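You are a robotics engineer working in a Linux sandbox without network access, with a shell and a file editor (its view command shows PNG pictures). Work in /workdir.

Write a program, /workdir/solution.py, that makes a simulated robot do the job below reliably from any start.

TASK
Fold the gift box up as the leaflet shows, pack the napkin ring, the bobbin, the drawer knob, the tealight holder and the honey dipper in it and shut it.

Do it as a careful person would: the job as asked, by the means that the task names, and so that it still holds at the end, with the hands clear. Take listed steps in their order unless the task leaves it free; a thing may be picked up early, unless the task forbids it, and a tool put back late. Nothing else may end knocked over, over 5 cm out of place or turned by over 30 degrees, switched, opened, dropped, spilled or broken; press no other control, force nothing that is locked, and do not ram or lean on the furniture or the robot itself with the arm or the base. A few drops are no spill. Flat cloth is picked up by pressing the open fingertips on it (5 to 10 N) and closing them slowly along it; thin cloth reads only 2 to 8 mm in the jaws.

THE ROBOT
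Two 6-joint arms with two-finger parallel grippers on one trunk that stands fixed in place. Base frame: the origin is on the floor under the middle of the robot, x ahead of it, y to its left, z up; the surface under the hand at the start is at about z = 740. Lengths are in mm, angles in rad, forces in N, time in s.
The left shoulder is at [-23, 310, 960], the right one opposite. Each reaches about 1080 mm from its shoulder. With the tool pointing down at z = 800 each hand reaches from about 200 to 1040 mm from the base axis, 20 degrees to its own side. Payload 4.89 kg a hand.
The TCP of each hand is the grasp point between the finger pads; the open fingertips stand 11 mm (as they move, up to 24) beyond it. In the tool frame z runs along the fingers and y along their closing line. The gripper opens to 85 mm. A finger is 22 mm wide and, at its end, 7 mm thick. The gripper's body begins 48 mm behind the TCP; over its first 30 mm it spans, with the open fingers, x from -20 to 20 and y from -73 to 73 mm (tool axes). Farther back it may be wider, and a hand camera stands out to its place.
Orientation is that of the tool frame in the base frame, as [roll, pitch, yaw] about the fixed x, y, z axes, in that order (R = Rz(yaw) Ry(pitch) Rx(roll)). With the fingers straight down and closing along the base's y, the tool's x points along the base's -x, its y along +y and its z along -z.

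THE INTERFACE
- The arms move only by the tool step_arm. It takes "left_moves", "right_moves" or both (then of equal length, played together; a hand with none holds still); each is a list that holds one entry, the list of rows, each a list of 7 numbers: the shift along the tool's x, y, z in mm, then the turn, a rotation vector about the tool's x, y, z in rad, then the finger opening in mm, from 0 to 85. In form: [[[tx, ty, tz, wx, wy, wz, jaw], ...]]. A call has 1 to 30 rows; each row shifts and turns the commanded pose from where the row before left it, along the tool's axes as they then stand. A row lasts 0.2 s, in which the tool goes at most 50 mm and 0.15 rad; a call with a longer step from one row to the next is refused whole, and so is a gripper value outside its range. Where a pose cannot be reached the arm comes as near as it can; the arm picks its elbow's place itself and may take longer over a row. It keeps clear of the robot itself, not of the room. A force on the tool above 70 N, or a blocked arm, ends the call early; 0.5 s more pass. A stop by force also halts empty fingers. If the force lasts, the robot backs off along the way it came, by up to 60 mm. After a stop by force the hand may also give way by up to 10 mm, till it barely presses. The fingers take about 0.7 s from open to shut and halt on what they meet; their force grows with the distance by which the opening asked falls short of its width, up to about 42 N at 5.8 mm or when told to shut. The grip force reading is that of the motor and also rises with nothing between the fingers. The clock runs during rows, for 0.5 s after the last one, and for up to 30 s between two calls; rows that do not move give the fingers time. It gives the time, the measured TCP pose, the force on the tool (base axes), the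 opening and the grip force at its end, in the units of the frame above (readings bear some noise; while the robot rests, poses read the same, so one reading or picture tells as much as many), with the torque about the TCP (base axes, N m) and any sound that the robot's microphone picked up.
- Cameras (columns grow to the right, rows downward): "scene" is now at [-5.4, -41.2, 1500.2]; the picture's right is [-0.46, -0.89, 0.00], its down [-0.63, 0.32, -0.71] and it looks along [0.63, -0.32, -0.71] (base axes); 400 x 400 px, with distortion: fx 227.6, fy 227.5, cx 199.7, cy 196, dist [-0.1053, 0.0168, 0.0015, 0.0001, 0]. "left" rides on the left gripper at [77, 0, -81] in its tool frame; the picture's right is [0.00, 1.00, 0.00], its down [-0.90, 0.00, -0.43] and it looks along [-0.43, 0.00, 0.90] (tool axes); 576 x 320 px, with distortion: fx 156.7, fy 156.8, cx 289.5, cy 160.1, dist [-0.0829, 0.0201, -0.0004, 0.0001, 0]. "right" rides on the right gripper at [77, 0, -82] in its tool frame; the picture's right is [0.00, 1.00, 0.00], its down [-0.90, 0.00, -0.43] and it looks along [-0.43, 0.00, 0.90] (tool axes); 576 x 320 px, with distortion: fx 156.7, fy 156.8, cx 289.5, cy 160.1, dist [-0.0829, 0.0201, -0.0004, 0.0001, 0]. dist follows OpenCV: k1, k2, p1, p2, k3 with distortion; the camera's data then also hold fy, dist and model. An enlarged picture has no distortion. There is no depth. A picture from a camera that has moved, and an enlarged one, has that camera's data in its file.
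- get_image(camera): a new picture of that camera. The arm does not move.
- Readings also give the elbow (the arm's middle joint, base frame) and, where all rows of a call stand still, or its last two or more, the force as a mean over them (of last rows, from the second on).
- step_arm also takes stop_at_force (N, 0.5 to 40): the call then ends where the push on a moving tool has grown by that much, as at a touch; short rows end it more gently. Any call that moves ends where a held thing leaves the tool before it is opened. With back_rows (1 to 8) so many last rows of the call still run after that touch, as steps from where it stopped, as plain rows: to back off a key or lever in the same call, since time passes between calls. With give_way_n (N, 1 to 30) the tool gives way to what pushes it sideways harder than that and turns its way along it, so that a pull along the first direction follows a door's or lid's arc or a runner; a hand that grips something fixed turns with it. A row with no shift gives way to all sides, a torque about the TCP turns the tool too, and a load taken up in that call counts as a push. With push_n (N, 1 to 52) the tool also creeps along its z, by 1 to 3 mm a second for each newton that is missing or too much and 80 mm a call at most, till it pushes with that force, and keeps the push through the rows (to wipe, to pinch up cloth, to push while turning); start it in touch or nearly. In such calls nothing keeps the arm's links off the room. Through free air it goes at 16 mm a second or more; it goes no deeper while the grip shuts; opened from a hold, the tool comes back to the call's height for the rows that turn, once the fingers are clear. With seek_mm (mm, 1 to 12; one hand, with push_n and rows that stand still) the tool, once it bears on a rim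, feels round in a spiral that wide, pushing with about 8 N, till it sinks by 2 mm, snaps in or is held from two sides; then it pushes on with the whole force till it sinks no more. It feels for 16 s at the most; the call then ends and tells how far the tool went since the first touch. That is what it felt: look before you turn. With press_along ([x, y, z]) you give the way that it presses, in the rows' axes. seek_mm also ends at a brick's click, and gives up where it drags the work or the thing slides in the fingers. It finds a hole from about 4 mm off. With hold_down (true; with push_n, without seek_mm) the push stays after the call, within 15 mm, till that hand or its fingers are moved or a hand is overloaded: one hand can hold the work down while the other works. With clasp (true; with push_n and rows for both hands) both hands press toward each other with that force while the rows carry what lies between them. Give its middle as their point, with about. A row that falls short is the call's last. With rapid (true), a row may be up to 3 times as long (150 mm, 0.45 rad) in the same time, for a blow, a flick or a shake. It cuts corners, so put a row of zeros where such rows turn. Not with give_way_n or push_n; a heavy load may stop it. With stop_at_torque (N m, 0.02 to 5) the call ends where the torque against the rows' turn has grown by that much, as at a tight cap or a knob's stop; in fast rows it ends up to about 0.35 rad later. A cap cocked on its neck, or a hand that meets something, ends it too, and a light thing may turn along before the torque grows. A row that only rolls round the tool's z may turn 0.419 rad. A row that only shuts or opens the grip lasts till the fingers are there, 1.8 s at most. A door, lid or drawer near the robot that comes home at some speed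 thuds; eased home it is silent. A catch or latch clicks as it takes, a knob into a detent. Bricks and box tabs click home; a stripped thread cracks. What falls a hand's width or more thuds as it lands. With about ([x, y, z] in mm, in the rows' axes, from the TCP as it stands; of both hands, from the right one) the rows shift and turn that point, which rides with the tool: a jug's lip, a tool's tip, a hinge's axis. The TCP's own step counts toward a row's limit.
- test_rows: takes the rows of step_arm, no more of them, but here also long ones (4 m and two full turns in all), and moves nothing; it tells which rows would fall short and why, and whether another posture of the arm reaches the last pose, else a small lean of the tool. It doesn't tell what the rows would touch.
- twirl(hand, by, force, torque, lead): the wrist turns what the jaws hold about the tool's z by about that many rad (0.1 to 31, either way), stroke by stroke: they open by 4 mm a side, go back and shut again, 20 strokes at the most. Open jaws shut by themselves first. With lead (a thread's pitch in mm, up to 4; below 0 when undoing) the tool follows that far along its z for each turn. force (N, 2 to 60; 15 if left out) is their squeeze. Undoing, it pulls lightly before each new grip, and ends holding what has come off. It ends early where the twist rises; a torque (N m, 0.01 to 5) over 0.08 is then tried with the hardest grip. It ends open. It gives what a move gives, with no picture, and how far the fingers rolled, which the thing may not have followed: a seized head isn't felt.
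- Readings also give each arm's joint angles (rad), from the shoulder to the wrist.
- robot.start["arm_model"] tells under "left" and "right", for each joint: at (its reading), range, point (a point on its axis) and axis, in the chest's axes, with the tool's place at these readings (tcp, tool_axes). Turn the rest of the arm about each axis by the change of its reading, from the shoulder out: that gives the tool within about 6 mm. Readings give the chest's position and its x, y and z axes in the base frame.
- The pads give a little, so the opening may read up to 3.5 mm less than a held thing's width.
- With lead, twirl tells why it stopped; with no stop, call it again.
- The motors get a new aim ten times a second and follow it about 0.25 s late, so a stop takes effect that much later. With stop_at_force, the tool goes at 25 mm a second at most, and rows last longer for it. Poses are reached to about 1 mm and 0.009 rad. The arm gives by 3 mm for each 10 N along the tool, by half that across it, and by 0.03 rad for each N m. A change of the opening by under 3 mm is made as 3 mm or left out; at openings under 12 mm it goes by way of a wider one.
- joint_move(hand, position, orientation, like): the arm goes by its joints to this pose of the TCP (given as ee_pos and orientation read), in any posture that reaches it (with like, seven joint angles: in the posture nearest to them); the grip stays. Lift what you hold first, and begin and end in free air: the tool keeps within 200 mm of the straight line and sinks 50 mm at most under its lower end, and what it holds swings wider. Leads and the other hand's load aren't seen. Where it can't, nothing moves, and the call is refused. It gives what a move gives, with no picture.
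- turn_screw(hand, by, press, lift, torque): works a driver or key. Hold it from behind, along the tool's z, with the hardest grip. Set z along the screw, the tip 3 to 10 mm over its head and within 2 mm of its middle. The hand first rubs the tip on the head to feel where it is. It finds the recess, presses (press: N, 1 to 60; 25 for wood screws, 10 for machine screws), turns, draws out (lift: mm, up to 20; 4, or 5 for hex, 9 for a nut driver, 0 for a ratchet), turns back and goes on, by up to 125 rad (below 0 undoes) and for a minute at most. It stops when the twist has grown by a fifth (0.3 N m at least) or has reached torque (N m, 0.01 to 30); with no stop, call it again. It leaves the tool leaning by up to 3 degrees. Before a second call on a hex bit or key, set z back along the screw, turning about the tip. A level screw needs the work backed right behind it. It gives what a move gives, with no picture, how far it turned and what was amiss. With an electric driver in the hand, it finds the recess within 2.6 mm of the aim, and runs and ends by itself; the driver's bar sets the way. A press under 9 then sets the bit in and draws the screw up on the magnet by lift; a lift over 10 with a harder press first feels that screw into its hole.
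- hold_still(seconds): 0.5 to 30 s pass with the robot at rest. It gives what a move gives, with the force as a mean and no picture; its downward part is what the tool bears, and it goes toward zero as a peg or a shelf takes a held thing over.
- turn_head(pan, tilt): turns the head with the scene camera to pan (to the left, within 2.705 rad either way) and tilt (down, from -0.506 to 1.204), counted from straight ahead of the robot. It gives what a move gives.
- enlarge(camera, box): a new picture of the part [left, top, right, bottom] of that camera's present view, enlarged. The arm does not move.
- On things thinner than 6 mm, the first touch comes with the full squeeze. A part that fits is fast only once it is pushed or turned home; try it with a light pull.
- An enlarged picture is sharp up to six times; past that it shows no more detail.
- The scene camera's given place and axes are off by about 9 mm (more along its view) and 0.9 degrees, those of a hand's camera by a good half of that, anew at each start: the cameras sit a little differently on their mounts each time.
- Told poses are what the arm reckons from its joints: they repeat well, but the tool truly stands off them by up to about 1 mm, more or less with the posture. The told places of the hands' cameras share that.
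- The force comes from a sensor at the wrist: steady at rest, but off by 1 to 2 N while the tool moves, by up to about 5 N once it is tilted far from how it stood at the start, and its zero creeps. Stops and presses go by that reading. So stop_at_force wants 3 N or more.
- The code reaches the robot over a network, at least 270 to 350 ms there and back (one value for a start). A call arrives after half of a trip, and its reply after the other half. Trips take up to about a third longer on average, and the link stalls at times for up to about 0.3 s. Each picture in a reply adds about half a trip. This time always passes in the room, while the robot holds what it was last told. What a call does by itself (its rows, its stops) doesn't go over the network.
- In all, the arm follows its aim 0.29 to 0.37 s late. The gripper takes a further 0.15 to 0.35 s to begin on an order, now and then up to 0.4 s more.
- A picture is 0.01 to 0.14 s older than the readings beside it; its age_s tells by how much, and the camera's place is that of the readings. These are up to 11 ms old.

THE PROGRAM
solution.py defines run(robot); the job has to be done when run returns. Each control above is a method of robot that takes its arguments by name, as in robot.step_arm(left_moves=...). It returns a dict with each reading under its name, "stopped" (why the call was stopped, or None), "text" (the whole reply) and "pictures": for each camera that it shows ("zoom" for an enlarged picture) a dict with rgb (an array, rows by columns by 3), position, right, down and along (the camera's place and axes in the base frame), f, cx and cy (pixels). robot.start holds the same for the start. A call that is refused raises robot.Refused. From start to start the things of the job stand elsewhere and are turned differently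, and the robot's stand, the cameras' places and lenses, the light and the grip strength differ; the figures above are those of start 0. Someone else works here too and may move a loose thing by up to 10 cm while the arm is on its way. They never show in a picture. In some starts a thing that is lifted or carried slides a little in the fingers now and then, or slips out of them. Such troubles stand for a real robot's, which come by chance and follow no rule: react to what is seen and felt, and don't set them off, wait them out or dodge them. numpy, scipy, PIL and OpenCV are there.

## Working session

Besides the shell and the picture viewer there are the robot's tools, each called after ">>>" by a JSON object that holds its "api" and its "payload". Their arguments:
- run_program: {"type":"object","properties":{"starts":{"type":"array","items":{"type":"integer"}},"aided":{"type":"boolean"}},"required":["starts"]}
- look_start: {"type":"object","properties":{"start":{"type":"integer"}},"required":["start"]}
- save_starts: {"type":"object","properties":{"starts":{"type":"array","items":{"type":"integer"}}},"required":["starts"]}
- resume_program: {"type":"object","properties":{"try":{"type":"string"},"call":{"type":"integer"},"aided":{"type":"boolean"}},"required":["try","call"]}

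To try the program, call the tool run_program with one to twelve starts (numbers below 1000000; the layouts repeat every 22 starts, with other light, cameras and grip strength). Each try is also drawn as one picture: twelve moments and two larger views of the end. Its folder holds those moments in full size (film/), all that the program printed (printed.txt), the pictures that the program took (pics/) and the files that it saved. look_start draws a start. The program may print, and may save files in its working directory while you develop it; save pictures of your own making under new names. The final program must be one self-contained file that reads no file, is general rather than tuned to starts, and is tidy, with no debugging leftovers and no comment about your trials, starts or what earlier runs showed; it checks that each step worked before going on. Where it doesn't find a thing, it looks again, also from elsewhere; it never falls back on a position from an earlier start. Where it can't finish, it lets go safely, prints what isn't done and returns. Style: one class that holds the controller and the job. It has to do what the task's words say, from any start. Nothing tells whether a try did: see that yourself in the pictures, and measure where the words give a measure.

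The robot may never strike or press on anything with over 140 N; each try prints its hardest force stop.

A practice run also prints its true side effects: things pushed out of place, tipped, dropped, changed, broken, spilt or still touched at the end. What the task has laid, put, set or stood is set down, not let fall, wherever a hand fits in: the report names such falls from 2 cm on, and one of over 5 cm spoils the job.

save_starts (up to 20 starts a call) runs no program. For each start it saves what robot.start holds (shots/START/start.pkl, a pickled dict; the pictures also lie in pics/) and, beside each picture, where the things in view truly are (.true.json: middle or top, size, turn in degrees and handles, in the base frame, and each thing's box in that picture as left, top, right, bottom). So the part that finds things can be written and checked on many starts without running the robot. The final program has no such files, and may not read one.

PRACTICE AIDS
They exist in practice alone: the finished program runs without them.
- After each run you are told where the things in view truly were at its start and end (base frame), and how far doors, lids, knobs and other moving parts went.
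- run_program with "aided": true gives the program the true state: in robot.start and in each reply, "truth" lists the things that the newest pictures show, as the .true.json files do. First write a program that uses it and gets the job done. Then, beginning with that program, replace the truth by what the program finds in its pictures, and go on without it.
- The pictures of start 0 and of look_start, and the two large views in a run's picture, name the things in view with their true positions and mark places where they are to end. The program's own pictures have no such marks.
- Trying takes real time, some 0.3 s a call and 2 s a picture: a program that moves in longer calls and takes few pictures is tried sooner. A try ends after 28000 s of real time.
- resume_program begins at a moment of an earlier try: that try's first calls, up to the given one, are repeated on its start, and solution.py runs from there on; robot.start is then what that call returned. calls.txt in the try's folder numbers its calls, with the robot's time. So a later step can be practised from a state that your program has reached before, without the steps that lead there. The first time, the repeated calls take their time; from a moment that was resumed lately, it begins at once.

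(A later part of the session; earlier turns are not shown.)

```bash
cd /workdir/src; cat d_move.py; cat dev.py; cat x27.py; cat final.py
```

```text
    # ----- moving the things and the blank -----

    def thing(self, name):
        """A thing's centre and heading in the box's frame."""
        centre, heading = self.things[name]
        return (centre - self.origin) @ self.axes, heading - heading_of(self.axes[:, 0])

    def note_thing(self, name, centre, heading):
        self.things[name] = self.origin + self.axes @ centre, heading + heading_of(self.axes[:, 0])

    def grips(self, name, floor):
        """Poses for taking a thing, each with its cost and the heading that the closing fingers give to the thing."""
        (length, width, *_), (centre, lying) = THINGS[name], self.thing(name)
        grips, long = [], length > width
        twists = [twist for twist in (20, -20, 40, -40) if long and self.leeway(name, centre, lying + twist) > 0]
        options = itertools.product(range(0, 360, 20), (0, 15, 25, 35, 45, 58), (1, -1), (0, *twists))
        for heading, tilt, way, twist in options:
            axes = leaning(heading, tilt, 90 - 90 * way)
            if long:
                axes = tool_axes(axes[:, 2], x=way * level(lying + twist))
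            if abs(axes[2, 1]) < 0.13 and (tilt or (heading == 0 if long else way > 0)):
                jaw = min(85, width + 24 + 0.9 * abs(twist))
                # The thing's widest part, 11 high, lies equally far inside the pads' end and their lower side.
                depth = (8.5 - jaw / 2 * abs(axes[2, 1])) / (abs(axes[2, 0]) + abs(axes[2, 2]))
                aside = (11 - depth) * np.clip(3 * axes[2, 0], -1, 1)
                place = centre + (floor - 2) * UP + axes @ [aside, 0, depth - tip_length(width)]
                cost = tilt / 6 + 10 * (tilt > 45) + 30 * abs(axes[2, 1]) + abs(twist) / 3
                grips += [((place + slide * level(lying), axes, jaw), cost + abs(slide) / 3, lying + twist) for slide in (0, 25, -25)[:1 + 2 * long]]
        return [grip for grip in grips if not self.straddles_wall(grip[0])]

    def straddles_wall(self, pose):
        """Whether the fingers would close on one of the box's walls."""
        first, second = (contact(pose) + side * (pose[2] / 2 + 3) * pose[1][:, 1] for side in (-1, 1))
        return self.is_within_walls(first) != self.is_within_walls(second)

    def plan_carry(self, name, places):
        """A hand and its poses for taking a thing and setting it at one of the places (centre, headings, cost)."""
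        (centre, lying), width, obstacles = self.thing(name), THINGS[name][1], self.obstacles(without=name)
        apart = distance_from(footprint(self.folds, self.origin, self.axes))
        floor = CARD * (sample(apart, cell_of(self.things[name][0][None, None]))[0, 0] < 30)
        grips = self.grips(name, floor)
        ways, choices = [[hover(grip[0], 85), grip[0]] for grip in grips], []
        for hand in HANDS:
            scores = [(min(room, 12) - grips[k][1] - 0.5 * effort, hand, k) for k, _, room, effort in self.workable(hand, ways, obstacles)]
            choices += sorted(scores)[-30:]
        for _, hand, k in sorted(choices, reverse=True):
            take, _, heading = grips[k]
            slide = (contact(take) - centre) @ level(lying) * (heading != lying)
            offset = take[0] - centre + slide * (level(heading) - level(lying))
            options = [(place, turn(UP, angle - heading), cost) for place, angles, cost in places for angle in angles]
            sets = [(place - floor * UP + rotation @ offset, rotation @ take[1], width + 7) for place, rotation, _ in options]
            start = self.joints(hand, [take])[0]
            found = [(min(room, 10) - options[j][2] - 0.7 * np.abs(self.joints(hand, [sets[j]])[0] - start).max(), j)
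                     for j, _, room, _ in self.workable(hand, [[hover(pose, 85), pose] for pose in sets], obstacles)]
            if found:
                j = max(found)[1]
                return hand, take, sets[j], heading_of(options[j][1] @ level(heading)), options[j][0]
        return None

    def take_up(self, name, places):
        """Finds a thing from close by and lifts it; returns the plan for carrying it to one of the places."""
        sure = self.is_inside(name)
        for _ in range(8):
            plan = self.plan_carry(name, places())
            if not plan and self.is_at_wall(name):
                self.draw_from_wall(name)
                continue
            if not plan:
                raise Trouble(f"no hand can take the {name} to its place")
            hand, take, *_ = plan
            self.travel({hand: hover(take, 85), OTHER[hand]: self.resting(OTHER[hand])})
            before, moved = self.things[name][0], self.refind(name, [self.look(hand)]) if not sure else 0
            self.S('refind %s %.1f %s' % (name, moved, self.note))
            if moved == np.inf:    # the fingers may have hidden it
                self.find_things([name])
                sure = np.linalg.norm(self.things[name][0] - before) < 6
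            if moved > 4:
                continue
            shut = (*take[:2], 0)
            self.stroke(hand, (25, hover(take, 60 if self.is_inside(name) else 40)))
            if not self.stroke(hand, (5, take), stop_at_force=6):
                closing = [(*take[:2], THINGS[name][1] + gap) for gap in (4, -1, -8)]    # a sudden grip jolts the wrist
                self.stroke(hand, (5, *closing, shut), (8, shifted(shut, 16 * UP)), (25, hover(shut, 85)))
                self.S('lifted')
                if self.is_holding(hand):
                    return plan
            self.let_go()
            self.find_things([name])
            sure = self.is_inside(name)
        raise Trouble(f"the {name} could not be taken up")

    def is_holding(self, hand):
        return self.aim[hand][2] == 0 and self.reading[hand + "_opening"] > 5

    def set_down(self, hand, pose):
        """Lowers what a hand holds until it stands, and lets go of it."""
        if not self.stroke(hand, (5, shifted((*pose[:2], 0), 14 * UP)), stop_at_force=7):
            self.stroke(hand, (3, shifted((*pose[:2], 0), -4 * UP)), stop_at_force=3)
        self.S('down')
        here = (*self.pose(hand)[:2], min(85, self.reading[hand + "_opening"] + 12))
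        self.stroke(hand, (5, here, here, here), (10, shifted(here, 30 * UP)), (30, hover(here, 85)), (30, (*hover(here, 85)[:2], 85)))

    def carry(self, name, places):
        """Takes a thing to one of the places, or back if that is not free after all, and sees where it lies then."""
        self.let_go()
        hand, take, put, heading, place = self.take_up(name, places)
        origin, (ends, radius) = self.thing(name), capsule_of(name, place, heading)
        self.loads[hand], trouble = ((ends - put[0]) @ put[1], radius), None
        self.last_seen[name] = self.things.pop(name)[0]
        try:
            self.travel({hand: hover((*put[:2], 0), 85)})
            if self.is_packed(name, place, heading):
                self.check_place()
            self.lower(hand, shifted((*put[:2], 0), 26 * UP))
        except Trouble as error:
            put, (place, heading), trouble = take, origin, error
            self.stroke(hand, (25, hover(self.aimed(hand), 85)))
            if self.is_holding(hand):
                self.travel({hand: hover((*put[:2], 0), 85)})
        finally:
            del self.loads[hand]
        if not self.is_holding(hand):
            self.fallen[name] = 3
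            self.last_seen[name] = np.r_[self.base_pose(hand)[0][:2], self.origin[2]]
            self.let_go()
            self.find_things([name])
            raise Trouble(f"the {name} slipped out of the fingers")
        self.set_down(hand, put)
        del self.fallen[name]
        self.note_thing(name, place, heading)
        if self.refind(name, [self.peer() if self.is_inside(name) else self.look(hand)]) == np.inf:
            self.find_things([name])
        self.S('set %s %s' % (name, self.thing(name)[0] - place))
        if trouble:
            raise trouble

    def gap_to_walls(self, name, centre, heading):
        """How far a thing at this place in the box's frame would stay from the walls, on its own side of them."""
        ends, radius = capsule_of(name, centre, heading)
        beyond = np.abs(np.linspace(*ends, 5)[:, :2]).max(1) - 99
        return (-beyond if self.is_inside(name) else beyond).min() - radius

    def leeway(self, name, centre, heading):
        """The room that a thing would have at this place; the walls, which give, are kept farther off."""
        return min(self.gap_to_walls(name, centre, heading) - 20, self.gap_to_others(name, centre, heading))

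    def is_at_wall(self, name):
        return self.folds["front wall"] > 80 and self.gap_to_walls(name, *self.thing(name)) < 45

    def draw_from_wall(self, name):
        """Presses a finger on a thing that lies too near a wall to be gripped, and draws it into the open."""
        (centre, heading), (length, width, *_) = self.thing(name), THINGS[name]
        ways = heading + np.arange(90, 450, 180 if length > width else 15)
        way = max(ways, key=lambda way: self.leeway(name, centre + 25 * level(way), heading))
        # A thing may roll under the finger, so the finger's broad way lies along the stroke and it starts well back.
        back = np.clip(self.gap_to_walls(name, centre, heading) - 8, 0, 8)

        def poses(option):
            start = touching(np.r_[centre[:2], 44] - back * level(way), leaning(way + option[0], *option[1:]))
            return [hover(start, 80), start, shifted(start, 45 * level(way) - 20 * UP)]
        options = list(itertools.product((0, 30, -30), (0, 15), (0, 180)))
        hand, option = self.set_up(poses, options, BASE_SPOTS, 30, cost=lambda option: abs(option[0]) / 4 + option[1] / 3)
        self.stroke(hand, (5, shifted(poses(option)[1], -30 * UP)), stop_at_force=4)
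        self.drag(hand, 45 * level(way), 9)
        self.travel({hand: self.resting(hand)})
        self.let_go()
        self.note_thing(name, centre + 25 * level(way), heading)
        self.find_things([name])

    def peer(self):
        """A close view down into the box, which also gives the box's place afresh."""
        view = self.view_of(np.zeros(3), 235, wide=Y)
        if view is None or not self.fit_box([view]):
            self.inspect()
        return view or self.look("scene")

    def is_within_walls(self, point):
        return self.folds["front wall"] > 80 and np.abs(point[:2]).max() < 97

    def is_inside(self, name):
        return self.is_within_walls(self.thing(name)[0])

    def gap_to_others(self, name, centre, heading):
        """How far a thing at this place in the box's frame would stay from the other things."""
        ends, radius = capsule_of(name, centre, heading)
        others = [capsule_of(other, *self.thing(other)) for other in self.things if other != name]
        return gaps(ends[None], np.array([radius]), np.array([c[0] for c in others]), np.array([c[1] for c in others]))

    def least_of(self, field, name, centre, heading):
        """The least value of a map of distances under a thing at this place in the box's frame."""
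        ends, radius = capsule_of(name, centre, heading)
        return sample(field, cell_of(np.linspace(*ends, 3) @ self.axes.T + self.origin)[None]).min() - radius

    def free_places(self, name, apart, near):
        """Places for a thing on the bare table, well apart from the box and the other things, the nearest first."""
        found, inland = [], distance_from(~self.top)
        for dx, dy in sorted(itertools.product(range(-400, 401, 25), repeat=2), key=np.linalg.norm):
            place = np.array([near[0] + dx, near[1] + dy, 13])
            angles = [a for a in self.thing(name)[1] + np.arange(0, 360, 45) if self.least_of(apart, name, place, a) > 52
                      and self.least_of(inland, name, place, a) > 25 and self.gap_to_others(name, place, a) > 30]
            reach = min(np.linalg.norm(self.origin + self.axes @ place - shoulder(hand)) for hand in HANDS)
            if angles and reach < 1040:
                found.append((place, angles, np.hypot(dx, dy) / 40 + max(0, reach - 880) / 20))
            if len(found) == 30:
                break
        return found

    def clear_way(self, moves=()):
        """Takes the things away from where the box will lie after these moves, and from its way there."""
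        now = footprint(self.folds, self.origin, self.axes)
        shapes = [footprint(self.folds, *place) for move in moves for place in move[2][1:]] or [now]
        apart = np.minimum(distance_from(shapes[-1]), distance_from(np.max(shapes, 0)) + 20)
        for kind, amount, ((origin, axes), *_) in moves:
            if kind == "swing":
                finger = origin + axes @ (self.swing_point(amount[0]) + 23 * X)
                apart = np.minimum(apart, np.linalg.norm(GRID - finger[:2], axis=-1).astype(np.float32))
        for _ in range(10):
            gap, name = min([(self.least_of(apart, name, *self.thing(name)), name) for name in self.things if not self.is_inside(name)], default=(99, ""))
            if gap > 36:
                return
            room = np.minimum(apart, distance_from(now) + 20)
            self.carry(name, lambda: self.free_places(name, room, self.thing(name)[0]))
        raise Trouble("the things could not be moved out of the way")

    def workplace(self):
        """The place for the box's base: where both hands reach it, with its left panels over the table's edge."""
        normal, offset = self.edge
        return (offset + 88) * normal - (135 + 140 * normal[1]) * np.cross(UP, normal) + self.origin[2] * UP

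    def swing_point(self, pivot):
        """The point of the blank's right edge that, when pushed, turns it about the pivot."""
        name = "right side" if pivot > 0 else "right lid wing"
        flat, raised = SWINGS[pivot]
        return np.array([*(flat if self.folds[name] < 8 else raised), 0])

    def misplacement(self, origin, axes):
        """How far the blank at this place has to go inward, along the table's edge and round; 0 where near enough."""
        normal, goal = self.edge[0], self.workplace()
        skew = wrapped(heading_of(normal) - heading_of(axes[:, 0]))
        skew *= abs(skew) > 2.4 and self.folds["back wall"] < 10
        inward = (goal - origin - (286 * (skew < 0) - 100 * (skew > 0)) * axes[:, 1]) @ normal
        slide = (goal - origin) @ np.cross(UP, normal)
        return inward * (abs(inward) > (20 if skew else 7)), (slide - 12 * np.sign(slide)) * (abs(slide) > 27), skew

    def moves_from(self, origin, axes):
        """The drags and swings that the blank has room for at this place.

        Each is its kind, a shift or a turn about a pivot, and the blank's places on the way.
        """
        normal, offset = self.edge
        inward, slide, skew = self.misplacement(origin, axes)
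        shifts = {(inward, slide), (inward, 0), (0, slide), (inward / 2, 0), (-35, 0), (0, 60), (0, -60)} - {(0, 0)}
        shifts = [a * normal + b * np.cross(UP, normal) for a, b in shifts]
        moves = [("drag", shift, [(origin + k * shift, axes) for k in (0, 0.3, 0.6, 1)]) for shift in shifts]
        for angle, pivot in itertools.product(np.clip(skew, -24, 24) * np.array([1, 0.5]), SWINGS):
            finger = origin + axes @ (self.swing_point(pivot) + 23 * X)
            if pivot * skew < 0 and sample(self.clutter, cell_of(finger)[None, None]) > 38:
                turned = [turn(UP, k * angle) @ axes for k in (0, 0.3, 0.6, 1)]
                moves.append(("swing", (pivot, angle), [(origin + pivot * (axes - new)[:, 1], new) for new in turned]))

        def allowed(places):
            overlap = [(footprint(self.folds, *place) * (self.clutter < 12)).sum() for place in places]
            return max(overlap) <= overlap[0] + 15 and (places[-1][0] + 75 * places[-1][1][:, 1]) @ normal - offset > 58
        return [move for move in moves if allowed(move[2])]

    def blank_moves(self):
        """A short series of moves that brings the blank square to the workplace, or as near as can be."""
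        def end_of(moves):
            return moves[-1][2][-1] if moves else (self.origin, self.axes)

        def to_go(moves):
            inward, slide, skew = self.misplacement(*end_of(moves))
            return np.sqrt(np.hypot(inward, slide) / 60) + np.sqrt(abs(skew) / 10)
        waiting, tried = [[]], []
        while waiting and len(tried) < 40 and (not tried or to_go(tried[-1])):
            waiting.sort(key=lambda moves: 0.7 * len(moves) + to_go(moves))
            tried.append(waiting.pop(0))
            waiting += [tried[-1] + [move] for move in self.moves_from(*end_of(tried[-1]))]
        return min(tried, key=lambda moves: 0.1 * len(moves) + to_go(moves))

    def work_alone(self, ways, costs):
        """Takes a hand to the start of one of the ways; returns the hand and that way."""
        hand, index = self.choose(ways, costs)
        self.travel({hand: ways[index][0], OTHER[hand]: self.resting(OTHER[hand])})
        self.check_place()
        return hand, ways[index]

    def drag(self, hand, shift, force):
        """Draws a finger along while it presses down, and lifts it."""
        self.S('pressing')
        along = [float(v) for v in -UP @ self.aim[hand][1]]
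        self.stroke(hand, (10, shifted(self.aimed(hand), shift)), push_n=force, press_along=along)
        self.S('dragged')
        self.resync(hand)
        self.stroke(hand, (25, hover(self.aimed(hand), 80)))

    def drag_blank(self, shift):
        """Drags the blank by its base; the finger slides on by about a quarter."""
        shift = shift @ self.axes * min(1, 260 / np.linalg.norm(shift))
        options = itertools.product((0, -60, 60), (0, -50, 50), range(0, 360, 30), (0, 20, 35), (0, 180))
        options = [option for option in options if self.overhang(np.array([*option[:2], 0])) < -15]
        lead, stroke = 0.12 * unit(shift) * min(np.linalg.norm(shift), 100), 1.24 * shift
        starts = [touching(np.array([x, y, 8]) - lead, leaning(*angles)) for x, y, *angles in options]
        ways = [[hover(start, 80), start, shifted(start, stroke), hover(shifted(start, stroke), 80)] for start in starts]
        hand, way = self.work_alone(ways, [tilt / 6 + np.hypot(x, y) / 10 for x, y, _, tilt, _ in options])
        self.lower(hand, way[1])
        self.press(hand, 12)
        self.drag(hand, stroke, 12)
        self.relocate(self.origin + self.axes @ shift, self.axes)

    def swing_blank(self, pivot, angle):
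        """Pushes one end of the blank sideways by its edge, so that it turns about a point near the other end."""
        edge, centre = self.swing_point(pivot), pivot * Y

        def at(axes, turned, gap, height):
            rotation = turn(UP, turned)
            place, axes, _ = touching(centre + rotation @ (edge + gap * X - centre), rotation @ axes, -rotation[:, 0])
            return hover((place - 20 * UP, axes, 0), height)
        turns = [turn(X, lean) @ tool_axes(-UP, x=way * X) for lean in (0, 20, -20) for way in (1, -1)]
        ways = [[at(axes, 0, 12, 80), at(axes, 0, 12, 4), at(axes, angle, 0, 4), at(axes, angle, 10, 80)] for axes in turns]
        hand, way = self.work_alone(ways, [20 * abs(axes[1, 2]) for axes in turns])
        axes = way[0][1]
        self.lower(hand, way[1])
        self.stroke(hand, (1.5, at(axes, 0, 12, -6)), stop_at_force=3)
        floor = self.pose(hand)[0][2] - at(axes, 0, 12, 0)[0][2] + 0.4
        self.stroke(hand, (8, at(axes, 0, 10, floor), *[at(axes, a, 0, floor) for a in np.linspace(0, angle, 6)], at(axes, angle, 8, 6)), (30, way[3]))
        self.relocate(self.origin + self.axes @ (centre - turn(UP, angle) @ centre), turn(UP, angle) @ self.axes)

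    def place_blank(self):
        """Clears the things out of the way and brings the blank to where both hands can work on it."""
        for _ in range(10):
            moves = self.blank_moves()
            self.S('moves %s' % [m[:2] for m in moves])
            self.clear_way(moves)
            if not moves:
                break
            kind, amount, _ = moves[0]
            if kind == "drag":
                self.drag_blank(amount)
            else:
                self.swing_blank(*amount)
            self.inspect()
        self.settled = self.corners()

    def keep_in_place(self):
        if self.settled is None or self.shift_from(self.settled) > 25:
            self.place_blank()

    def is_packed(self, name, centre, heading, margin=0):
        ends, radius = capsule_of(name, centre, heading)
        return (np.abs(ends[:, :2] - [0, 4]) + radius + margin < [85, 84]).all()

    def pack(self, name):
        """Sets a thing down in the box, clear of the others and of where the wings and the flap will come down."""
        def places():
            inside = [other for other in self.things if self.is_inside(other)]
            found, waiting = [], [other for other in THINGS if other != name and other not in inside]
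            for x, y in itertools.product(np.arange(-66, 67, 6), repeat=2):
                place = np.array([x, y, CARD + 13])
                angles = [a for a in range(0, 360, 30) if self.is_packed(name, place, a, 4) and self.gap_to_others(name, place, a) > 3]
                crowding = [(THINGS[name][1] + THINGS[other][1]) / 2 + 12 - np.linalg.norm(place[:2] - SLOTS[other]) for other in waiting]
                if angles:
                    cost = np.linalg.norm(place[:2] - SLOTS[name]) / 2 + np.maximum(crowding, 0).sum()
                    found.append((place, angles, cost))
            return sorted(found, key=lambda place: place[2])[:50]
        if name not in self.things or self.whim and not self.is_inside(name):
            self.find_things([name])
        # What has fallen into the box may lie on another thing or in its room, so it is set in its own place.
        if self.fallen[name] > 0 or not self.is_packed(name, *self.thing(name)):
            self.fallen[name] -= 1
            self.keep_in_place()
            if not self.plan_carry(name, places()) and not self.is_at_wall(name):    # nearer by, there are more grips
                apart = distance_from(footprint(self.folds, self.origin, self.axes))
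                self.carry(name, lambda: self.free_places(name, apart, (0, -190)))
            self.carry(name, places)
        return self.is_packed(name, *self.thing(name))
import builtins, pickle, time, traceback, os
np.set_printoptions(precision=1,suppress=True,linewidth=220,legacy='1.25')
_LOG=open('log.txt','w')
def log(*a): builtins.print(*a,file=_LOG,flush=True)
SHORT={n:''.join(w[0] for w in n.split()).upper() if ' ' in n else n for n in PANELS}
SHORT.update({'lid flap':'flap','right lid wing':'RW','left lid wing':'LW'})
PIV={'left side':(-96.5,0),'right side':(96.5,0),'back wall':(0,101.7),'front wall':(0,-101.7),'lid':(0,149.6),'lid flap':(0,342.6),'left lid wing':(-92,246.5),'right lid wing':(92,246.5),'wall top':(0,-149.5),'inner wall':(0,-156.2)}
STATE=('origin','axes','folds','aim','holder','mounts','edge','top','clutter','things','clicks','true','settled','rocked','fallen','last_seen','gains')
CHEAT=False; TAB=True
class Dev(GiftBoxJob):
    ncall=0; note=0; nview=0
    def __init__(s,robot):
        s.truth={}; s.true={}; s.tp=None; s.shown={}; super().__init__(robot); s.take(robot.start)
    def take(s,r):
        T={t['name']:t for t in r.get('truth') or []}; s.truth.update(T)
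        for t in T.values():
            if 'now' in t: s.true[t['name'][9:]]=t['now']
        if 'gift box' in T:
            g=T['gift box']; F=panel_frames(s.true); P=[(0,0)]; Q=[g['centre'][:2]]
            for n,p in PIV.items():
                if 'gift box '+n in T: R,t=F[n]; P.append((R@[*p,1.5]+t)[:2]); Q.append(T['gift box '+n]['pivot'][:2])
            P=np.array(P,float);Q=np.array(Q,float); a=g['yaw']
            if len(P)>=4:
                p=P-P.mean(0);q=Q-Q.mean(0); a=np.degrees(np.arctan2((p[:,0]*q[:,1]-p[:,1]*q[:,0]).sum(),(p*q).sum()))
            B=turn(UP,a); s.tp=np.r_[Q.mean(0)-B[:2,:2]@P.mean(0),740],a,g['tilt']
    def call(s,control,**a):
        r=super().call(control,**a); s.take(r); s.ncall+=1
        ex=[l[:300] for l in r['text'].split('\n') if l and not l.startswith(('left_','right_','chest','head','time_s','left joints','right joints'))]
        ex=[l for l in ex if 'the force on the tool changed' not in l or 'heard' in l]
        ex=[l for l in ex if not l.startswith('stops so far')]
        if ex and control in('step_arm','hold_still'): log('   !',r.get('time_s'),*ex)
        return r
    def look(s,camera):
        v=super().look(camera); v['id']=s.ncall
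        pickle.dump({'view':{**v,'rgb':v['rgb'].round().astype('u1'),'clear':np.packbits(v['clear'])},'true':dict(s.true),'tp':s.tp,'truth':dict(s.truth),**{k:getattr(s,k) for k in ('origin','axes','folds','mounts','things')}},open('v%03d.pkl'%s.ncall,'wb'))
        return v
    def off(s):
        return 'd%s %.1f'%(((s.tp[0]-s.origin)@s.axes)[:2],wrapped(s.tp[1]-heading_of(s.axes[:,0])))+(' tilt%d'%s.tp[2] if s.tp[2] else '') if s.tp else ''
    def S(s,tag):
        if tag.endswith('!'): s.call('get_image',camera='scene')
        o=['%-8s'%tag,'#%d'%s.ncall,s.reading['time_s']]
        for h in HANDS:
            if h==s.holder: o+=['hold%.0f'%s.force(h)[2]]
            elif s.pose(h)[0][2]<260: o+=[h[0].upper(),s.pose(h)[0],'F',s.force(h).round().astype(int),'j%.0f'%s.reading[h+'_opening']]
        o+=[s.off(),' '.join('%s=%.0f'%(SHORT[k],v) for k,v in s.true.items() if abs(v-s.shown.get(k,0))>1.5)]
        if s.true.get('wall top',0)+s.true.get('inner wall',0)>130 and TAB:
            R,t=panel_frames(s.true)['inner wall']
            if not s.true.get('right lid wing',0)>20: o+=['tab',(R@[0,-204.9,1.5]+t)[1:]+[101.7,0]]
        s.shown.update({k:v for k,v in s.true.items() if abs(v-s.shown.get(k,0))>1.5})
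        log(*o)
    def fit_box(s,views,loose=(),calibrate=False):
        ok=super().fit_box(views,loose,calibrate)
        log('   fit',[v['id'] for v in views],'ok' if ok else 'FAILED',*s.note[:2],s.off(),*['%s %.0f(%.0f)+-%.1f'%(SHORT[n],s.folds[n],s.true.get(n,-999),d) for n,d in zip(loose,s.note[2])],'|',*['%s %.0f(%.0f)'%(SHORT[n],s.folds[n],v) for n,v in s.true.items() if abs(v-s.folds[n])>4 and n not in loose])
        return ok
    def plan(s,*a,**k):
        t=time.process_time(); r=super().plan(*a,**k)
        d='keep'
        if r[2]:
            z=r[2][1][:,2]; d='spot %s az %.0f tilt %.0f'%(contact(r[2])[:2],heading_of(-z)%360,np.degrees(np.arccos(-z[2])))
        log('plan',r[0],r[1],d,'room %.0f'%s.note,'cpu %.1f'%(time.process_time()-t)); return r
    def find_things(s,names,views=()):
        super().find_things(names,views); log('   found',*[(n[:6],(s.things[n][0]-s.truth[n]['centre'])[:2]) for n in names if n in s.truth])
    def inspect(s,guesses=(),*a):
        super().inspect(guesses,*a)
        bad={n:v for n,v in s.true.items() if abs(v-s.folds[n])>10 and n in guesses}
        if bad: log('   WRONG',{n:(round(s.folds[n]),v) for n,v in bad.items()})
    def mark(s,label):
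        log('== %s  #%d t=%.0f cpu=%.0f'%(label,s.ncall,s.reading['time_s'],time.process_time()))
        pickle.dump({k:getattr(s,k) for k in STATE}|{'top':None if s.top is None else np.packbits(s.top),'clutter':None if s.top is None else s.clutter.clip(-300,300).astype('i2')},open('s%03d.pkl'%s.ncall,'wb'))
    def restore(s,blob):
        import base64,zlib
        s.__dict__.update(pickle.loads(zlib.decompress(base64.b64decode(blob)))); s.shown=dict(s.true)
        if isinstance(s.fallen,set): s.fallen=collections.Counter({n:3 for n in s.fallen})
        if not s.gains: s.gains={c:np.ones(3,'f4') for c in (*HANDS,'scene')}
        if s.top is not None: s.top=np.unpackbits(s.top)[:s.clutter.size].reshape(s.clutter.shape)>0; s.clutter=s.clutter.astype('f4')
def print(*a): log('PRINT',*a); builtins.print(*a)
def run(robot):
    extra='left_ee_pos' not in robot.start
    if extra: robot.start=robot.hold_still(seconds=0.5)
    s=Dev(robot)
    global FROM
    if FROM: _,n,FROM,blob=min(BLOBS,key=lambda b:abs(b[0]-robot.start['time_s'])); s.restore(blob); s.ncall=n+extra
    if FROM and s.settled is None: s.settled=s.corners()
    def marked(label,f):
        def g(): s.mark(label); return f()
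        return g
    all_=[(d.replace('fold the ','').replace('pack the ','').replace(' the lid','').replace('find the blank and the things','survey'),f,p) for d,f,p in s.steps()]
    L=[a[0] for a in all_]; alias={'front':'front wall'}
    part=[(l,marked(l,f),p) for l,f,p in all_[L.index(alias.get(FROM,FROM)) if FROM else 0:L.index(alias.get(UNTIL,UNTIL))+1 if UNTIL else None]]
    s.steps=lambda: list(part)
    try:
        s.run(); s.mark('end'); s.call('get_image',camera='scene'); s.shown={}; s.S('final')
    except BaseException: log(traceback.format_exc())
import re
s=''.join(open(f).read() for f in ('a_head.py','a_see.py','b_motion.py','c_eyes.py','c_fold.py','d_move.py','e_job.py'))
out=[]
for l in s.split('\n'):
    t=l.strip()
    if t.startswith(('self.S(','self.note =')) or t.startswith('if ') and ': self.S(' in t: continue
    out.append(re.sub(r'; self\.S\(.*$','',l))
s=re.sub(r'\n{4,}','\n\n\n','\n'.join(out)).rstrip()+'\n\n\ndef run(robot):\n    GiftBoxJob(robot).run()\n'
assert 'self.S(' not in s and 'self.note ' not in s
from wrap import wrap
s=wrap(s)
compile(s,'solution.py','exec')
open('/workdir/solution.py','w').write(s)
```

```bash
cd /workdir/src; cat a_see.py; sed -n 1,80p b_motion.py; cat x27.py
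```

```text
AROUND = unit([p for p in itertools.product((-1, 0, 1), repeat=3) if any(p)])


def camera_pose(view, mount):
    return view["place"] + view["axes"] @ mount[:3], view["axes"] @ Rotation.from_rotvec(mount[3:]).as_matrix()


def project(view, mount, points):
    """Columns and rows at which points show in a picture."""
    place, axes = camera_pose(view, mount)
    local = (points - place) @ axes
    return view["f"] * local[..., :2] / np.maximum(local[..., 2:], 5) + view["centre"]


def sample(image, pixels, border=0):
    pixels = np.clip(pixels, -1e4, 1e4).astype(np.float32)
    return cv2.remap(image, pixels[..., 0], pixels[..., 1], cv2.INTER_LINEAR, borderValue=border)


def shadow(view, mount, solids, scale=1):
    """The part of a picture that convex solids, given by their corners, cover."""
    place, axes = camera_pose(view, mount)
    mask = np.zeros(np.multiply(view["rgb"].shape[:2], scale), np.uint8)
    for corners in solids:
        corners = corners[(corners - place) @ axes[:, 2] > 12]
        if len(corners) > 2:
            pixels = (project(view, mount, corners) + 0.5) * scale - 0.5
            cv2.fillConvexPoly(mask, cv2.convexHull(np.round(8 * pixels).astype(np.int32)), 1, shift=3)
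    return mask


def warmth(rgb):
    """How far toward the brown of card and wood each pixel's colour lies; the table and the floor are at or below 0."""
    return (rgb[..., 0] - rgb[..., 2]) / (rgb.sum(-1) + 30)


def white_balance(view):
    """Gains that take a camera's colour cast out, given a wide view, whose coolest part is the table's grey top."""
    lit = (view["clear"] > 0) & (view["rgb"].sum(-1) > 110)
    cast = np.percentile(warmth(view["rgb"])[lit], 5) + 0.028
    return np.exp(1.6 * cast * np.array([-1, 0, 1])).astype(np.float32)


def panel_solids(frames):
    return [np.vstack([outline_of(name, frames, z) for z in (0, CARD)]) for name in PANELS]


@functools.cache
def rim_points():
    """Points along the edges of both faces of each panel: its index, the point, and a point just further on."""
    rows = []
    for index, (*_, outline) in enumerate(PANELS.values()):
        for (a, b), z in itertools.product(zip(np.array(outline), np.roll(outline, 1, 0)), (0, CARD)):
            count = int(np.linalg.norm(b - a) / 4)
            for k in (np.arange(count) + 0.5) / max(count, 1):
                rows.append([index, *(a + k * (b - a)), z, *(a + k * (b - a) + unit(b - a)), z])
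    rows = np.array(rows)
    return rows[:, 0].astype(int), rows[:, 1:4], rows[:, 4:]


def placed(frames, panels, points):
    rotations, shifts = (np.array([frames[name][k] for name in PANELS])[panels] for k in (0, 1))
    return np.einsum("nij,nj->ni", rotations, points) + shifts


def match_outline(view, mount, frames, reach):
    """Pairs points on the box's outline with the card's edge, sought up to reach pixels off.

    Returns their indices among the rim points, outward normals and edge pixels, and how many points were sought.
    """
    panels, points, further = rim_points()
    pixels = project(view, mount, placed(frames, panels, points))
    along = project(view, mount, placed(frames, panels, further)) - pixels
    normals = unit(along[:, ::-1] * [1, -1] + 1e-9)
    cover = shadow(view, mount, panel_solids(frames), 3)

    def covered(offsets):
        return sample(cover, 3 * (pixels[:, None] + normals[:, None] * np.reshape(offsets, (-1, 1))) + 1, 1) > 0
    normals[covered([1.5])[:, 0]] *= -1
    keep = ~covered([0.6, 1.5, 3, 5]).any(1) & covered([-0.8, -1.5]).all(1) & (np.linalg.norm(along, axis=1) > 0.15)
    keep &= sample(view["clear"], pixels[:, None] + normals[:, None] * np.c_[[-3, 0, 3]]).all(1)
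    index, pixels, normals = np.flatnonzero(keep), pixels[keep], normals[keep]
    if not len(index):
        return index, normals, pixels, 0
    steps = np.arange(-reach - 2, reach + 2.1, 0.5)
    lines = pixels[:, None] + normals[:, None] * steps[:, None]
    colours, clear = sample(view["rgb"], lines), sample(view["clear"], lines)
    brown, warm = colours[..., 0] - colours[..., 2], warmth(colours)
    fall = brown[:, 2:-6] - brown[:, 6:-2]
    inner, outer = warm[:, :-8], warm[:, 8:]
    valid = (inner - outer > 0.07) & (inner > 0.08) & (outer < 0.09) & (clear[:, :-8] & clear[:, 8:] > 0)
    steps = steps[4:-4]
    peak = np.where(valid, fall * (1.3 - np.abs(steps) / reach), 0).argmax(1)
    near = np.abs(np.arange(len(steps)) - peak[:, None]) <= 4
    weights = np.maximum(fall - 0.5 * (fall * near).max(1, keepdims=True), 0) * near
    found = valid.any(1) & (weights.sum(1) > 0)
    offsets = (weights[found] @ steps) / weights[found].sum(1)
    return index[found], normals[found], pixels[found] + normals[found] * offsets[:, None], len(index)


CELL = 4.0
GRID = np.stack(np.meshgrid(np.arange(0, 1500, CELL), np.arange(-1100, 1100, CELL), indexing="ij"), -1)


def cell_of(points):
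    """Column and row of level places on maps of the table."""
    return (np.asarray(points)[..., 1::-1] - GRID[0, 0, ::-1]) / CELL


def overhead(view, mount, height):
    """A picture laid onto the level plane at that height: its colours, and where the robot is not in the way."""
    points = np.dstack([GRID, np.full(GRID.shape[:2], height)])
    pixels = project(view, mount, points)
    colours = sample(view["rgb"], pixels)
    steep = np.linalg.norm(GRID - view["place"][:2], axis=-1) < 2.2 * (view["place"][2] - height)
    return colours, (sample(view["clear"], pixels) > 0) & (colours.sum(-1) > 110) & steep


def footprint(folds, origin, axes, eye=None):
    """The cells of the table that the box covers, from above or as seen from eye."""
    mask = np.zeros(GRID.shape[:2], np.uint8)
    for corners in panel_solids(panel_frames(folds)):
        corners = corners @ axes.T + origin
        if eye is not None:
            corners = eye + (corners - eye) * (eye[2] - origin[2]) / np.maximum(eye[2] - corners[:, 2:], 50)
        cv2.fillConvexPoly(mask, cv2.convexHull(np.round(cell_of(corners)).astype(np.int32)), 1)
    return mask


def disc(radius):
    return cv2.getStructuringElement(cv2.MORPH_ELLIPSE, (2 * int(radius / CELL) + 1,) * 2)


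def distance_from(mask):
    return CELL * cv2.distanceTransform((mask == 0).astype(np.uint8), cv2.DIST_L2, 5)


def search_box(views, mounts, folds, origin, headings):
    """Where the box, thought to be near origin, fits the pictures best: the share that agrees, origin and heading."""
    votes = []
    for view in views:
        colours, seen = overhead(view, mounts[view["camera"]], origin[2])
        votes.append(np.pad(np.clip((warmth(colours) - 0.07) * 25, -1, 1) * seen, 120))
    column, row = np.round(cell_of(origin)).astype(int)
    best = (-np.inf,)
    for heading in headings:
        scores, total = 0, 0
        for view, vote in zip(views, votes):
            covered = np.pad(footprint(folds, origin, turn(UP, heading), view["place"]), 120)
            shape = covered[row:row + 241, column:column + 241]
            stencil = np.where(shape, 1.0, -1.0 * (distance_from(shape) < 40)).astype(np.float32)
            scores, total = scores + cv2.matchTemplate(vote, stencil, cv2.TM_CCORR), total + np.abs(stencil).sum()
        best = max(best, (scores.max() / total, heading, *np.unravel_index(scores.argmax(), scores.shape)))
    return best[0], np.r_[GRID[best[2:]], origin[2]], best[1]


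def bare_table(maps, near):
    """For each map how much each cell looks like the table's top, from 0 to 1, its colour taken around near."""
    looks = []
    for colours, seen in maps:
        weight = cv2.GaussianBlur(seen.astype(np.float32), (0, 0), 1.2)
        tint = cv2.GaussianBlur(warmth(colours) * seen, (0, 0), 1.2) / np.maximum(weight, 0.01)
        around = tint[near & seen & (tint < 0.06)]
        if len(around) > 300:
            looks.append(np.where(weight > 0.9, np.clip(1 - (tint - np.percentile(around, 30)) / 0.04, 0, 1), np.nan))
    return np.array(looks)


def strongest_edge(looks, skip, headings):
    """The straight line along which the table most clearly begins: its inward normal and offset."""
    slopes = np.stack(np.gradient(looks, axis=(1, 2)), -1)
    slopes = np.nansum(slopes, 0) / np.maximum(np.isfinite(slopes).sum(0), 1)
    strong = (np.linalg.norm(slopes, axis=-1) > 0.06) & ~skip
    best = (0,)
    for heading in headings:
        normal = np.array([cos(heading), sin(heading)])
        votes = np.bincount(np.round(GRID[strong] @ normal / 2 + 1000).astype(int), slopes[strong] @ normal)
        votes = np.convolve(votes, [1, 2, 3, 4, 3, 2, 1], "same")
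        best = max(best, (votes.max(), heading, 2.0 * (votes.argmax() - 1000)))
    return np.array([cos(best[1]), sin(best[1]), 0]), best[2]


def smoothed(values, weights, sigma):
    weights = weights.astype(np.float32)
    total = cv2.GaussianBlur(weights, (0, 0), sigma)
    return cv2.GaussianBlur(values * weights, (0, 0), sigma) / np.maximum(total, 1e-4)


def outlined(view, floor):
    """The pixels within sharp outlines on the box's floor, where the walls' shade makes colour a poor guide."""
    slope = np.hypot(*np.gradient(cv2.GaussianBlur(np.log(view["rgb"] + 15), (0, 0), 1), axis=(0, 1))).max(-1)
    edges = cv2.morphologyEx((slope > 0.04) * floor, cv2.MORPH_CLOSE, np.ones((3, 3)))
    contours = cv2.findContours(edges, cv2.RETR_EXTERNAL, cv2.CHAIN_APPROX_NONE)[0]
    filled = cv2.drawContours(0 * edges, contours, -1, 1, -1)
    return cv2.erode(filled, np.ones((5, 5))) > 0


def wood_in(view, mount, frames):
    """The pixels of a picture that show wood rather than the table or the card, and those where wood could show."""
    tint, light, solids = warmth(view["rgb"]), view["rgb"].sum(-1), panel_solids(frames)
    card, raised = shadow(view, mount, solids), [solid for solid in solids if np.ptp(solid[:, 2]) > 15]
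    clear = (view["clear"] > 0) & (cv2.dilate(shadow(view, mount, raised), np.ones((7, 7))) == 0)
    inner = (cv2.erode(card, np.ones((7, 7))) > 0) & clear & (light > 110)
    bare = cv2.dilate(card, np.ones((7, 7))) == 0
    wood = tint > np.percentile(tint[(view["clear"] > 0) & (light > 110)], 10) + 0.09
    if raised:
        middle = solids[0].mean(0)
        # The box's floor is judged only from close above.
        clear &= bare | (np.abs(view["place"] - middle) < [90, 90, 300]).all()
        wood = wood & bare | outlined(view, shadow(view, mount, [middle + 0.91 * (solids[0] - middle)]) * clear)
    elif inner.sum() > 200:
        plain = inner & (np.abs(tint - np.median(tint[inner])) < 0.025)
        for _ in range(2):
            usual = smoothed(light, plain, 14)
            plain &= light < 1.12 * usual
        wood &= bare | (tint > np.median(tint[inner]) + 0.04) | (light > 1.17 * usual) | (light < 0.45 * usual)
    return wood.astype(np.uint8), clear.astype(np.uint8)


def wooden_things(views, mounts, frames, height, area, known):
    """Place, size and colour of what shows as wood at that height in an area, apart from known capsules."""
    corner, size = GRID[area].min(0) - 40, np.ptp(GRID[area], axis=0) + 80
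    grid = corner + np.stack(np.meshgrid(np.arange(0, size[0], 1.5), np.arange(0, size[1], 1.5), indexing="ij"), -1)
    points = np.dstack([grid, np.full(grid.shape[:2], height)])
    votes, seen, colours = 0, 0, 0
    for view in views:
        mount = mounts[view["camera"]]
        pixels, sight = project(view, mount, points), points - view["place"]
        wood, clear = wood_in(view, mount, frames)
        weight = sample(clear, pixels) * unit(sight)[..., 2] ** 2 / np.linalg.norm(sight, axis=-1)
        wood = cv2.morphologyEx(wood, cv2.MORPH_CLOSE, np.ones((3, 3)))
        votes, seen = votes + weight * sample(wood.astype(np.float32), pixels), seen + weight
        colours = colours + weight[..., None] * sample(view["rgb"], pixels)
    mask, allowed = (votes > 0.6 * seen).astype(np.uint8), sample(area.astype(np.uint8), cell_of(grid))
    for ends, radius in known:
        cv2.line(mask, *np.round((ends[:, :2] - corner) / 1.5).astype(int)[:, ::-1].tolist(), 0, int(2 * (radius + 5) / 1.5))
    # A patch that runs into an unseen part is not whole, but a thing may well lie against the box.
    base = outline_of("base", frames)
    by_box = cv2.fillConvexPoly(0 * mask, np.round((base[:, :2] - corner) / 1.5).astype(np.int32)[:, ::-1], 1)
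    cut = cv2.dilate((seen == 0).astype(np.uint8), np.ones((5, 5))) > cv2.dilate(by_box, np.ones((21, 21)))
    mask = cv2.morphologyEx(mask, cv2.MORPH_OPEN, cv2.getStructuringElement(cv2.MORPH_ELLIPSE, (3, 3)))
    patches = []
    for contour in cv2.findContours(mask, cv2.RETR_EXTERNAL, cv2.CHAIN_APPROX_NONE)[0]:
        rows, columns = contour[:, 0, 1], contour[:, 0, 0]
        centre, sides, angle = cv2.minAreaRect(grid[rows, columns].astype(np.float32))
        whole = allowed[rows, columns].mean() > 0.8 and cut[rows, columns].mean() < 0.1
        if whole and 24 < max(sides) < 150 and 12 < min(sides) < 75:
            inside = cv2.drawContours(np.zeros_like(mask), [contour], -1, 1, -1) > 0
            patches.append({"centre": np.r_[centre, height], "length": max(sides) + 1.5, "width": min(sides) + 1.5,
                            "heading": angle + 90 * (sides[1] > sides[0]), "colour": np.median(colours[inside] / seen[inside, None], 0)})
    return patches


def unlikeness(name, patch):
    """How much a patch differs from a thing in size and colour; under 1 is a good likeness."""
    length, width, light, tint = THINGS[name]
    return np.linalg.norm([(patch["length"] - length - 7) / 16, (patch["width"] - width - 2) / 12,
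                           np.log(patch["colour"].sum() / light) / 0.5, (warmth(patch["colour"]) - tint) / 0.12])


def capsule_of(name, centre, heading):
    """The ends and radius of a capsule around a thing, in the frame of its centre."""
    length, width = THINGS[name][:2]
    return centre + np.outer([-0.5, 0.5], (length - width) * level(heading)), width / 2


class GiftBoxJob:
    """The controller of both arms, what it knows of the table, and the job."""

    def __init__(self, robot):
        self.robot = robot
        self.reading = robot.start
        self.origin, self.axes = TABLE * UP, np.eye(3)
        self.folds = dict.fromkeys(PANELS, 0.0)
        self.aim = {hand: self.base_pose(hand) for hand in HANDS}
        self.holder = None    # the hand that presses the box down
        self.loads = {}    # capsules, in tool axes, around what the hands carry
        self.mounts = {camera: np.zeros(6) for camera in (*HANDS, "scene")}
        self.gains = {}    # for each camera's red, green and blue
        self.edge, self.top, self.clutter = None, None, None
        self.things, self.last_seen = {}, {}    # where the things lie, and where those that are sought were last
        self.fallen = collections.Counter()    # for a thing that has slipped out, the tries left to set it down anew
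        self.clicks = 0
        self.settled, self.trusting = None, False
        self.rocked = False    # whether the base may be up in the air, after the lid was held flat
        self.whim, self.dice = 0, np.random.default_rng(0)    # after a failure the choice of postures is varied

    # ----- readings and moves -----

    def to_base(self, pose):
        return self.origin + self.axes @ pose[0], self.axes @ pose[1], pose[2]

    def to_box(self, pose):
        return (pose[0] - self.origin) @ self.axes, self.axes.T @ pose[1], pose[2]

    def relocate(self, origin, axes):
        """Takes this as the box's place, and moves the things that lie in it along."""
        inside = {name: self.thing(name) for name in self.things if self.is_inside(name)}
        self.origin, self.axes = origin, axes
        for name, place in inside.items():
            self.note_thing(name, *place)

    def base_pose(self, hand):
        axes = Rotation.from_euler("xyz", self.reading[hand + "_orientation"]).as_matrix()
        return np.array(self.reading[hand + "_ee_pos"]), axes, float(np.clip(self.reading[hand + "_opening"], 0, 85))

    def pose(self, hand):
        return self.to_box(self.base_pose(hand))

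    def aimed(self, hand):
        return self.to_box(self.aim[hand])

    def force(self, hand):
        return self.reading[hand + "_wrist_force"] @ self.axes

    def joints(self, hand, poses=None):
        return joints_for(hand, [self.to_base(pose) for pose in poses or [self.pose(hand)]])

    def resync(self, hand):
        self.aim[hand] = (*self.base_pose(hand)[:2], self.aim[hand][2])

    def call(self, control, **arguments):
        reply = getattr(self.robot, control)(**arguments)
        if "left_ee_pos" in reply:
            self.reading = reply
            for hand in HANDS:    # rows are relative, so the aim must follow an unloaded hand that is off its course
                if np.linalg.norm(self.base_pose(hand)[0] - self.aim[hand][0]) > 6 > np.linalg.norm(self.force(hand)):
                    if hand != self.holder and 'push_n' not in arguments and not reply.get('stopped'): self.S('ADRIFT %s %s' % (hand, self.pose(hand)[0] - self.aimed(hand)[0]))
                    self.resync(hand)
        self.clicks += reply["text"].count("click")
        return reply

    def play(self, paths, **options):
        """Sends one row for each pose of each hand's path; returns why the robot stopped, if it did."""
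        length = max(map(len, paths.values()))
        paths = {hand: path + path[-1:] * (length - len(path)) for hand, path in paths.items()}
        if self.holder in paths:
            self.holder = None
        first = 0
        while first < length:
            moves = {}
            for hand, path in paths.items():
                rows = []
                for pose in map(self.to_base, path[first:first + 30]):
def print(*a): log('PRINT',*a); builtins.print(*a)
def run(robot):
    extra='left_ee_pos' not in robot.start
    if extra: robot.start=robot.hold_still(seconds=0.5)
    s=Dev(robot)
    global FROM
    if FROM: _,n,FROM,blob=min(BLOBS,key=lambda b:abs(b[0]-robot.start['time_s'])); s.restore(blob); s.ncall=n+extra
    if FROM and s.settled is None: s.settled=s.corners()
    def marked(label,f):
        def g(): s.mark(label); return f()
        return g
    all_=[(d.replace('fold the ','').replace('pack the ','').replace(' the lid','').replace('find the blank and the things','survey'),f,p) for d,f,p in s.steps()]
    L=[a[0] for a in all_]; alias={'front':'front wall'}
    part=[(l,marked(l,f),p) for l,f,p in all_[L.index(alias.get(FROM,FROM)) if FROM else 0:L.index(alias.get(UNTIL,UNTIL))+1 if UNTIL else None]]
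    s.steps=lambda: list(part)
    try:
        s.run(); s.mark('end'); s.call('get_image',camera='scene'); s.shown={}; s.S('final')
    except BaseException: log(traceback.format_exc())
```

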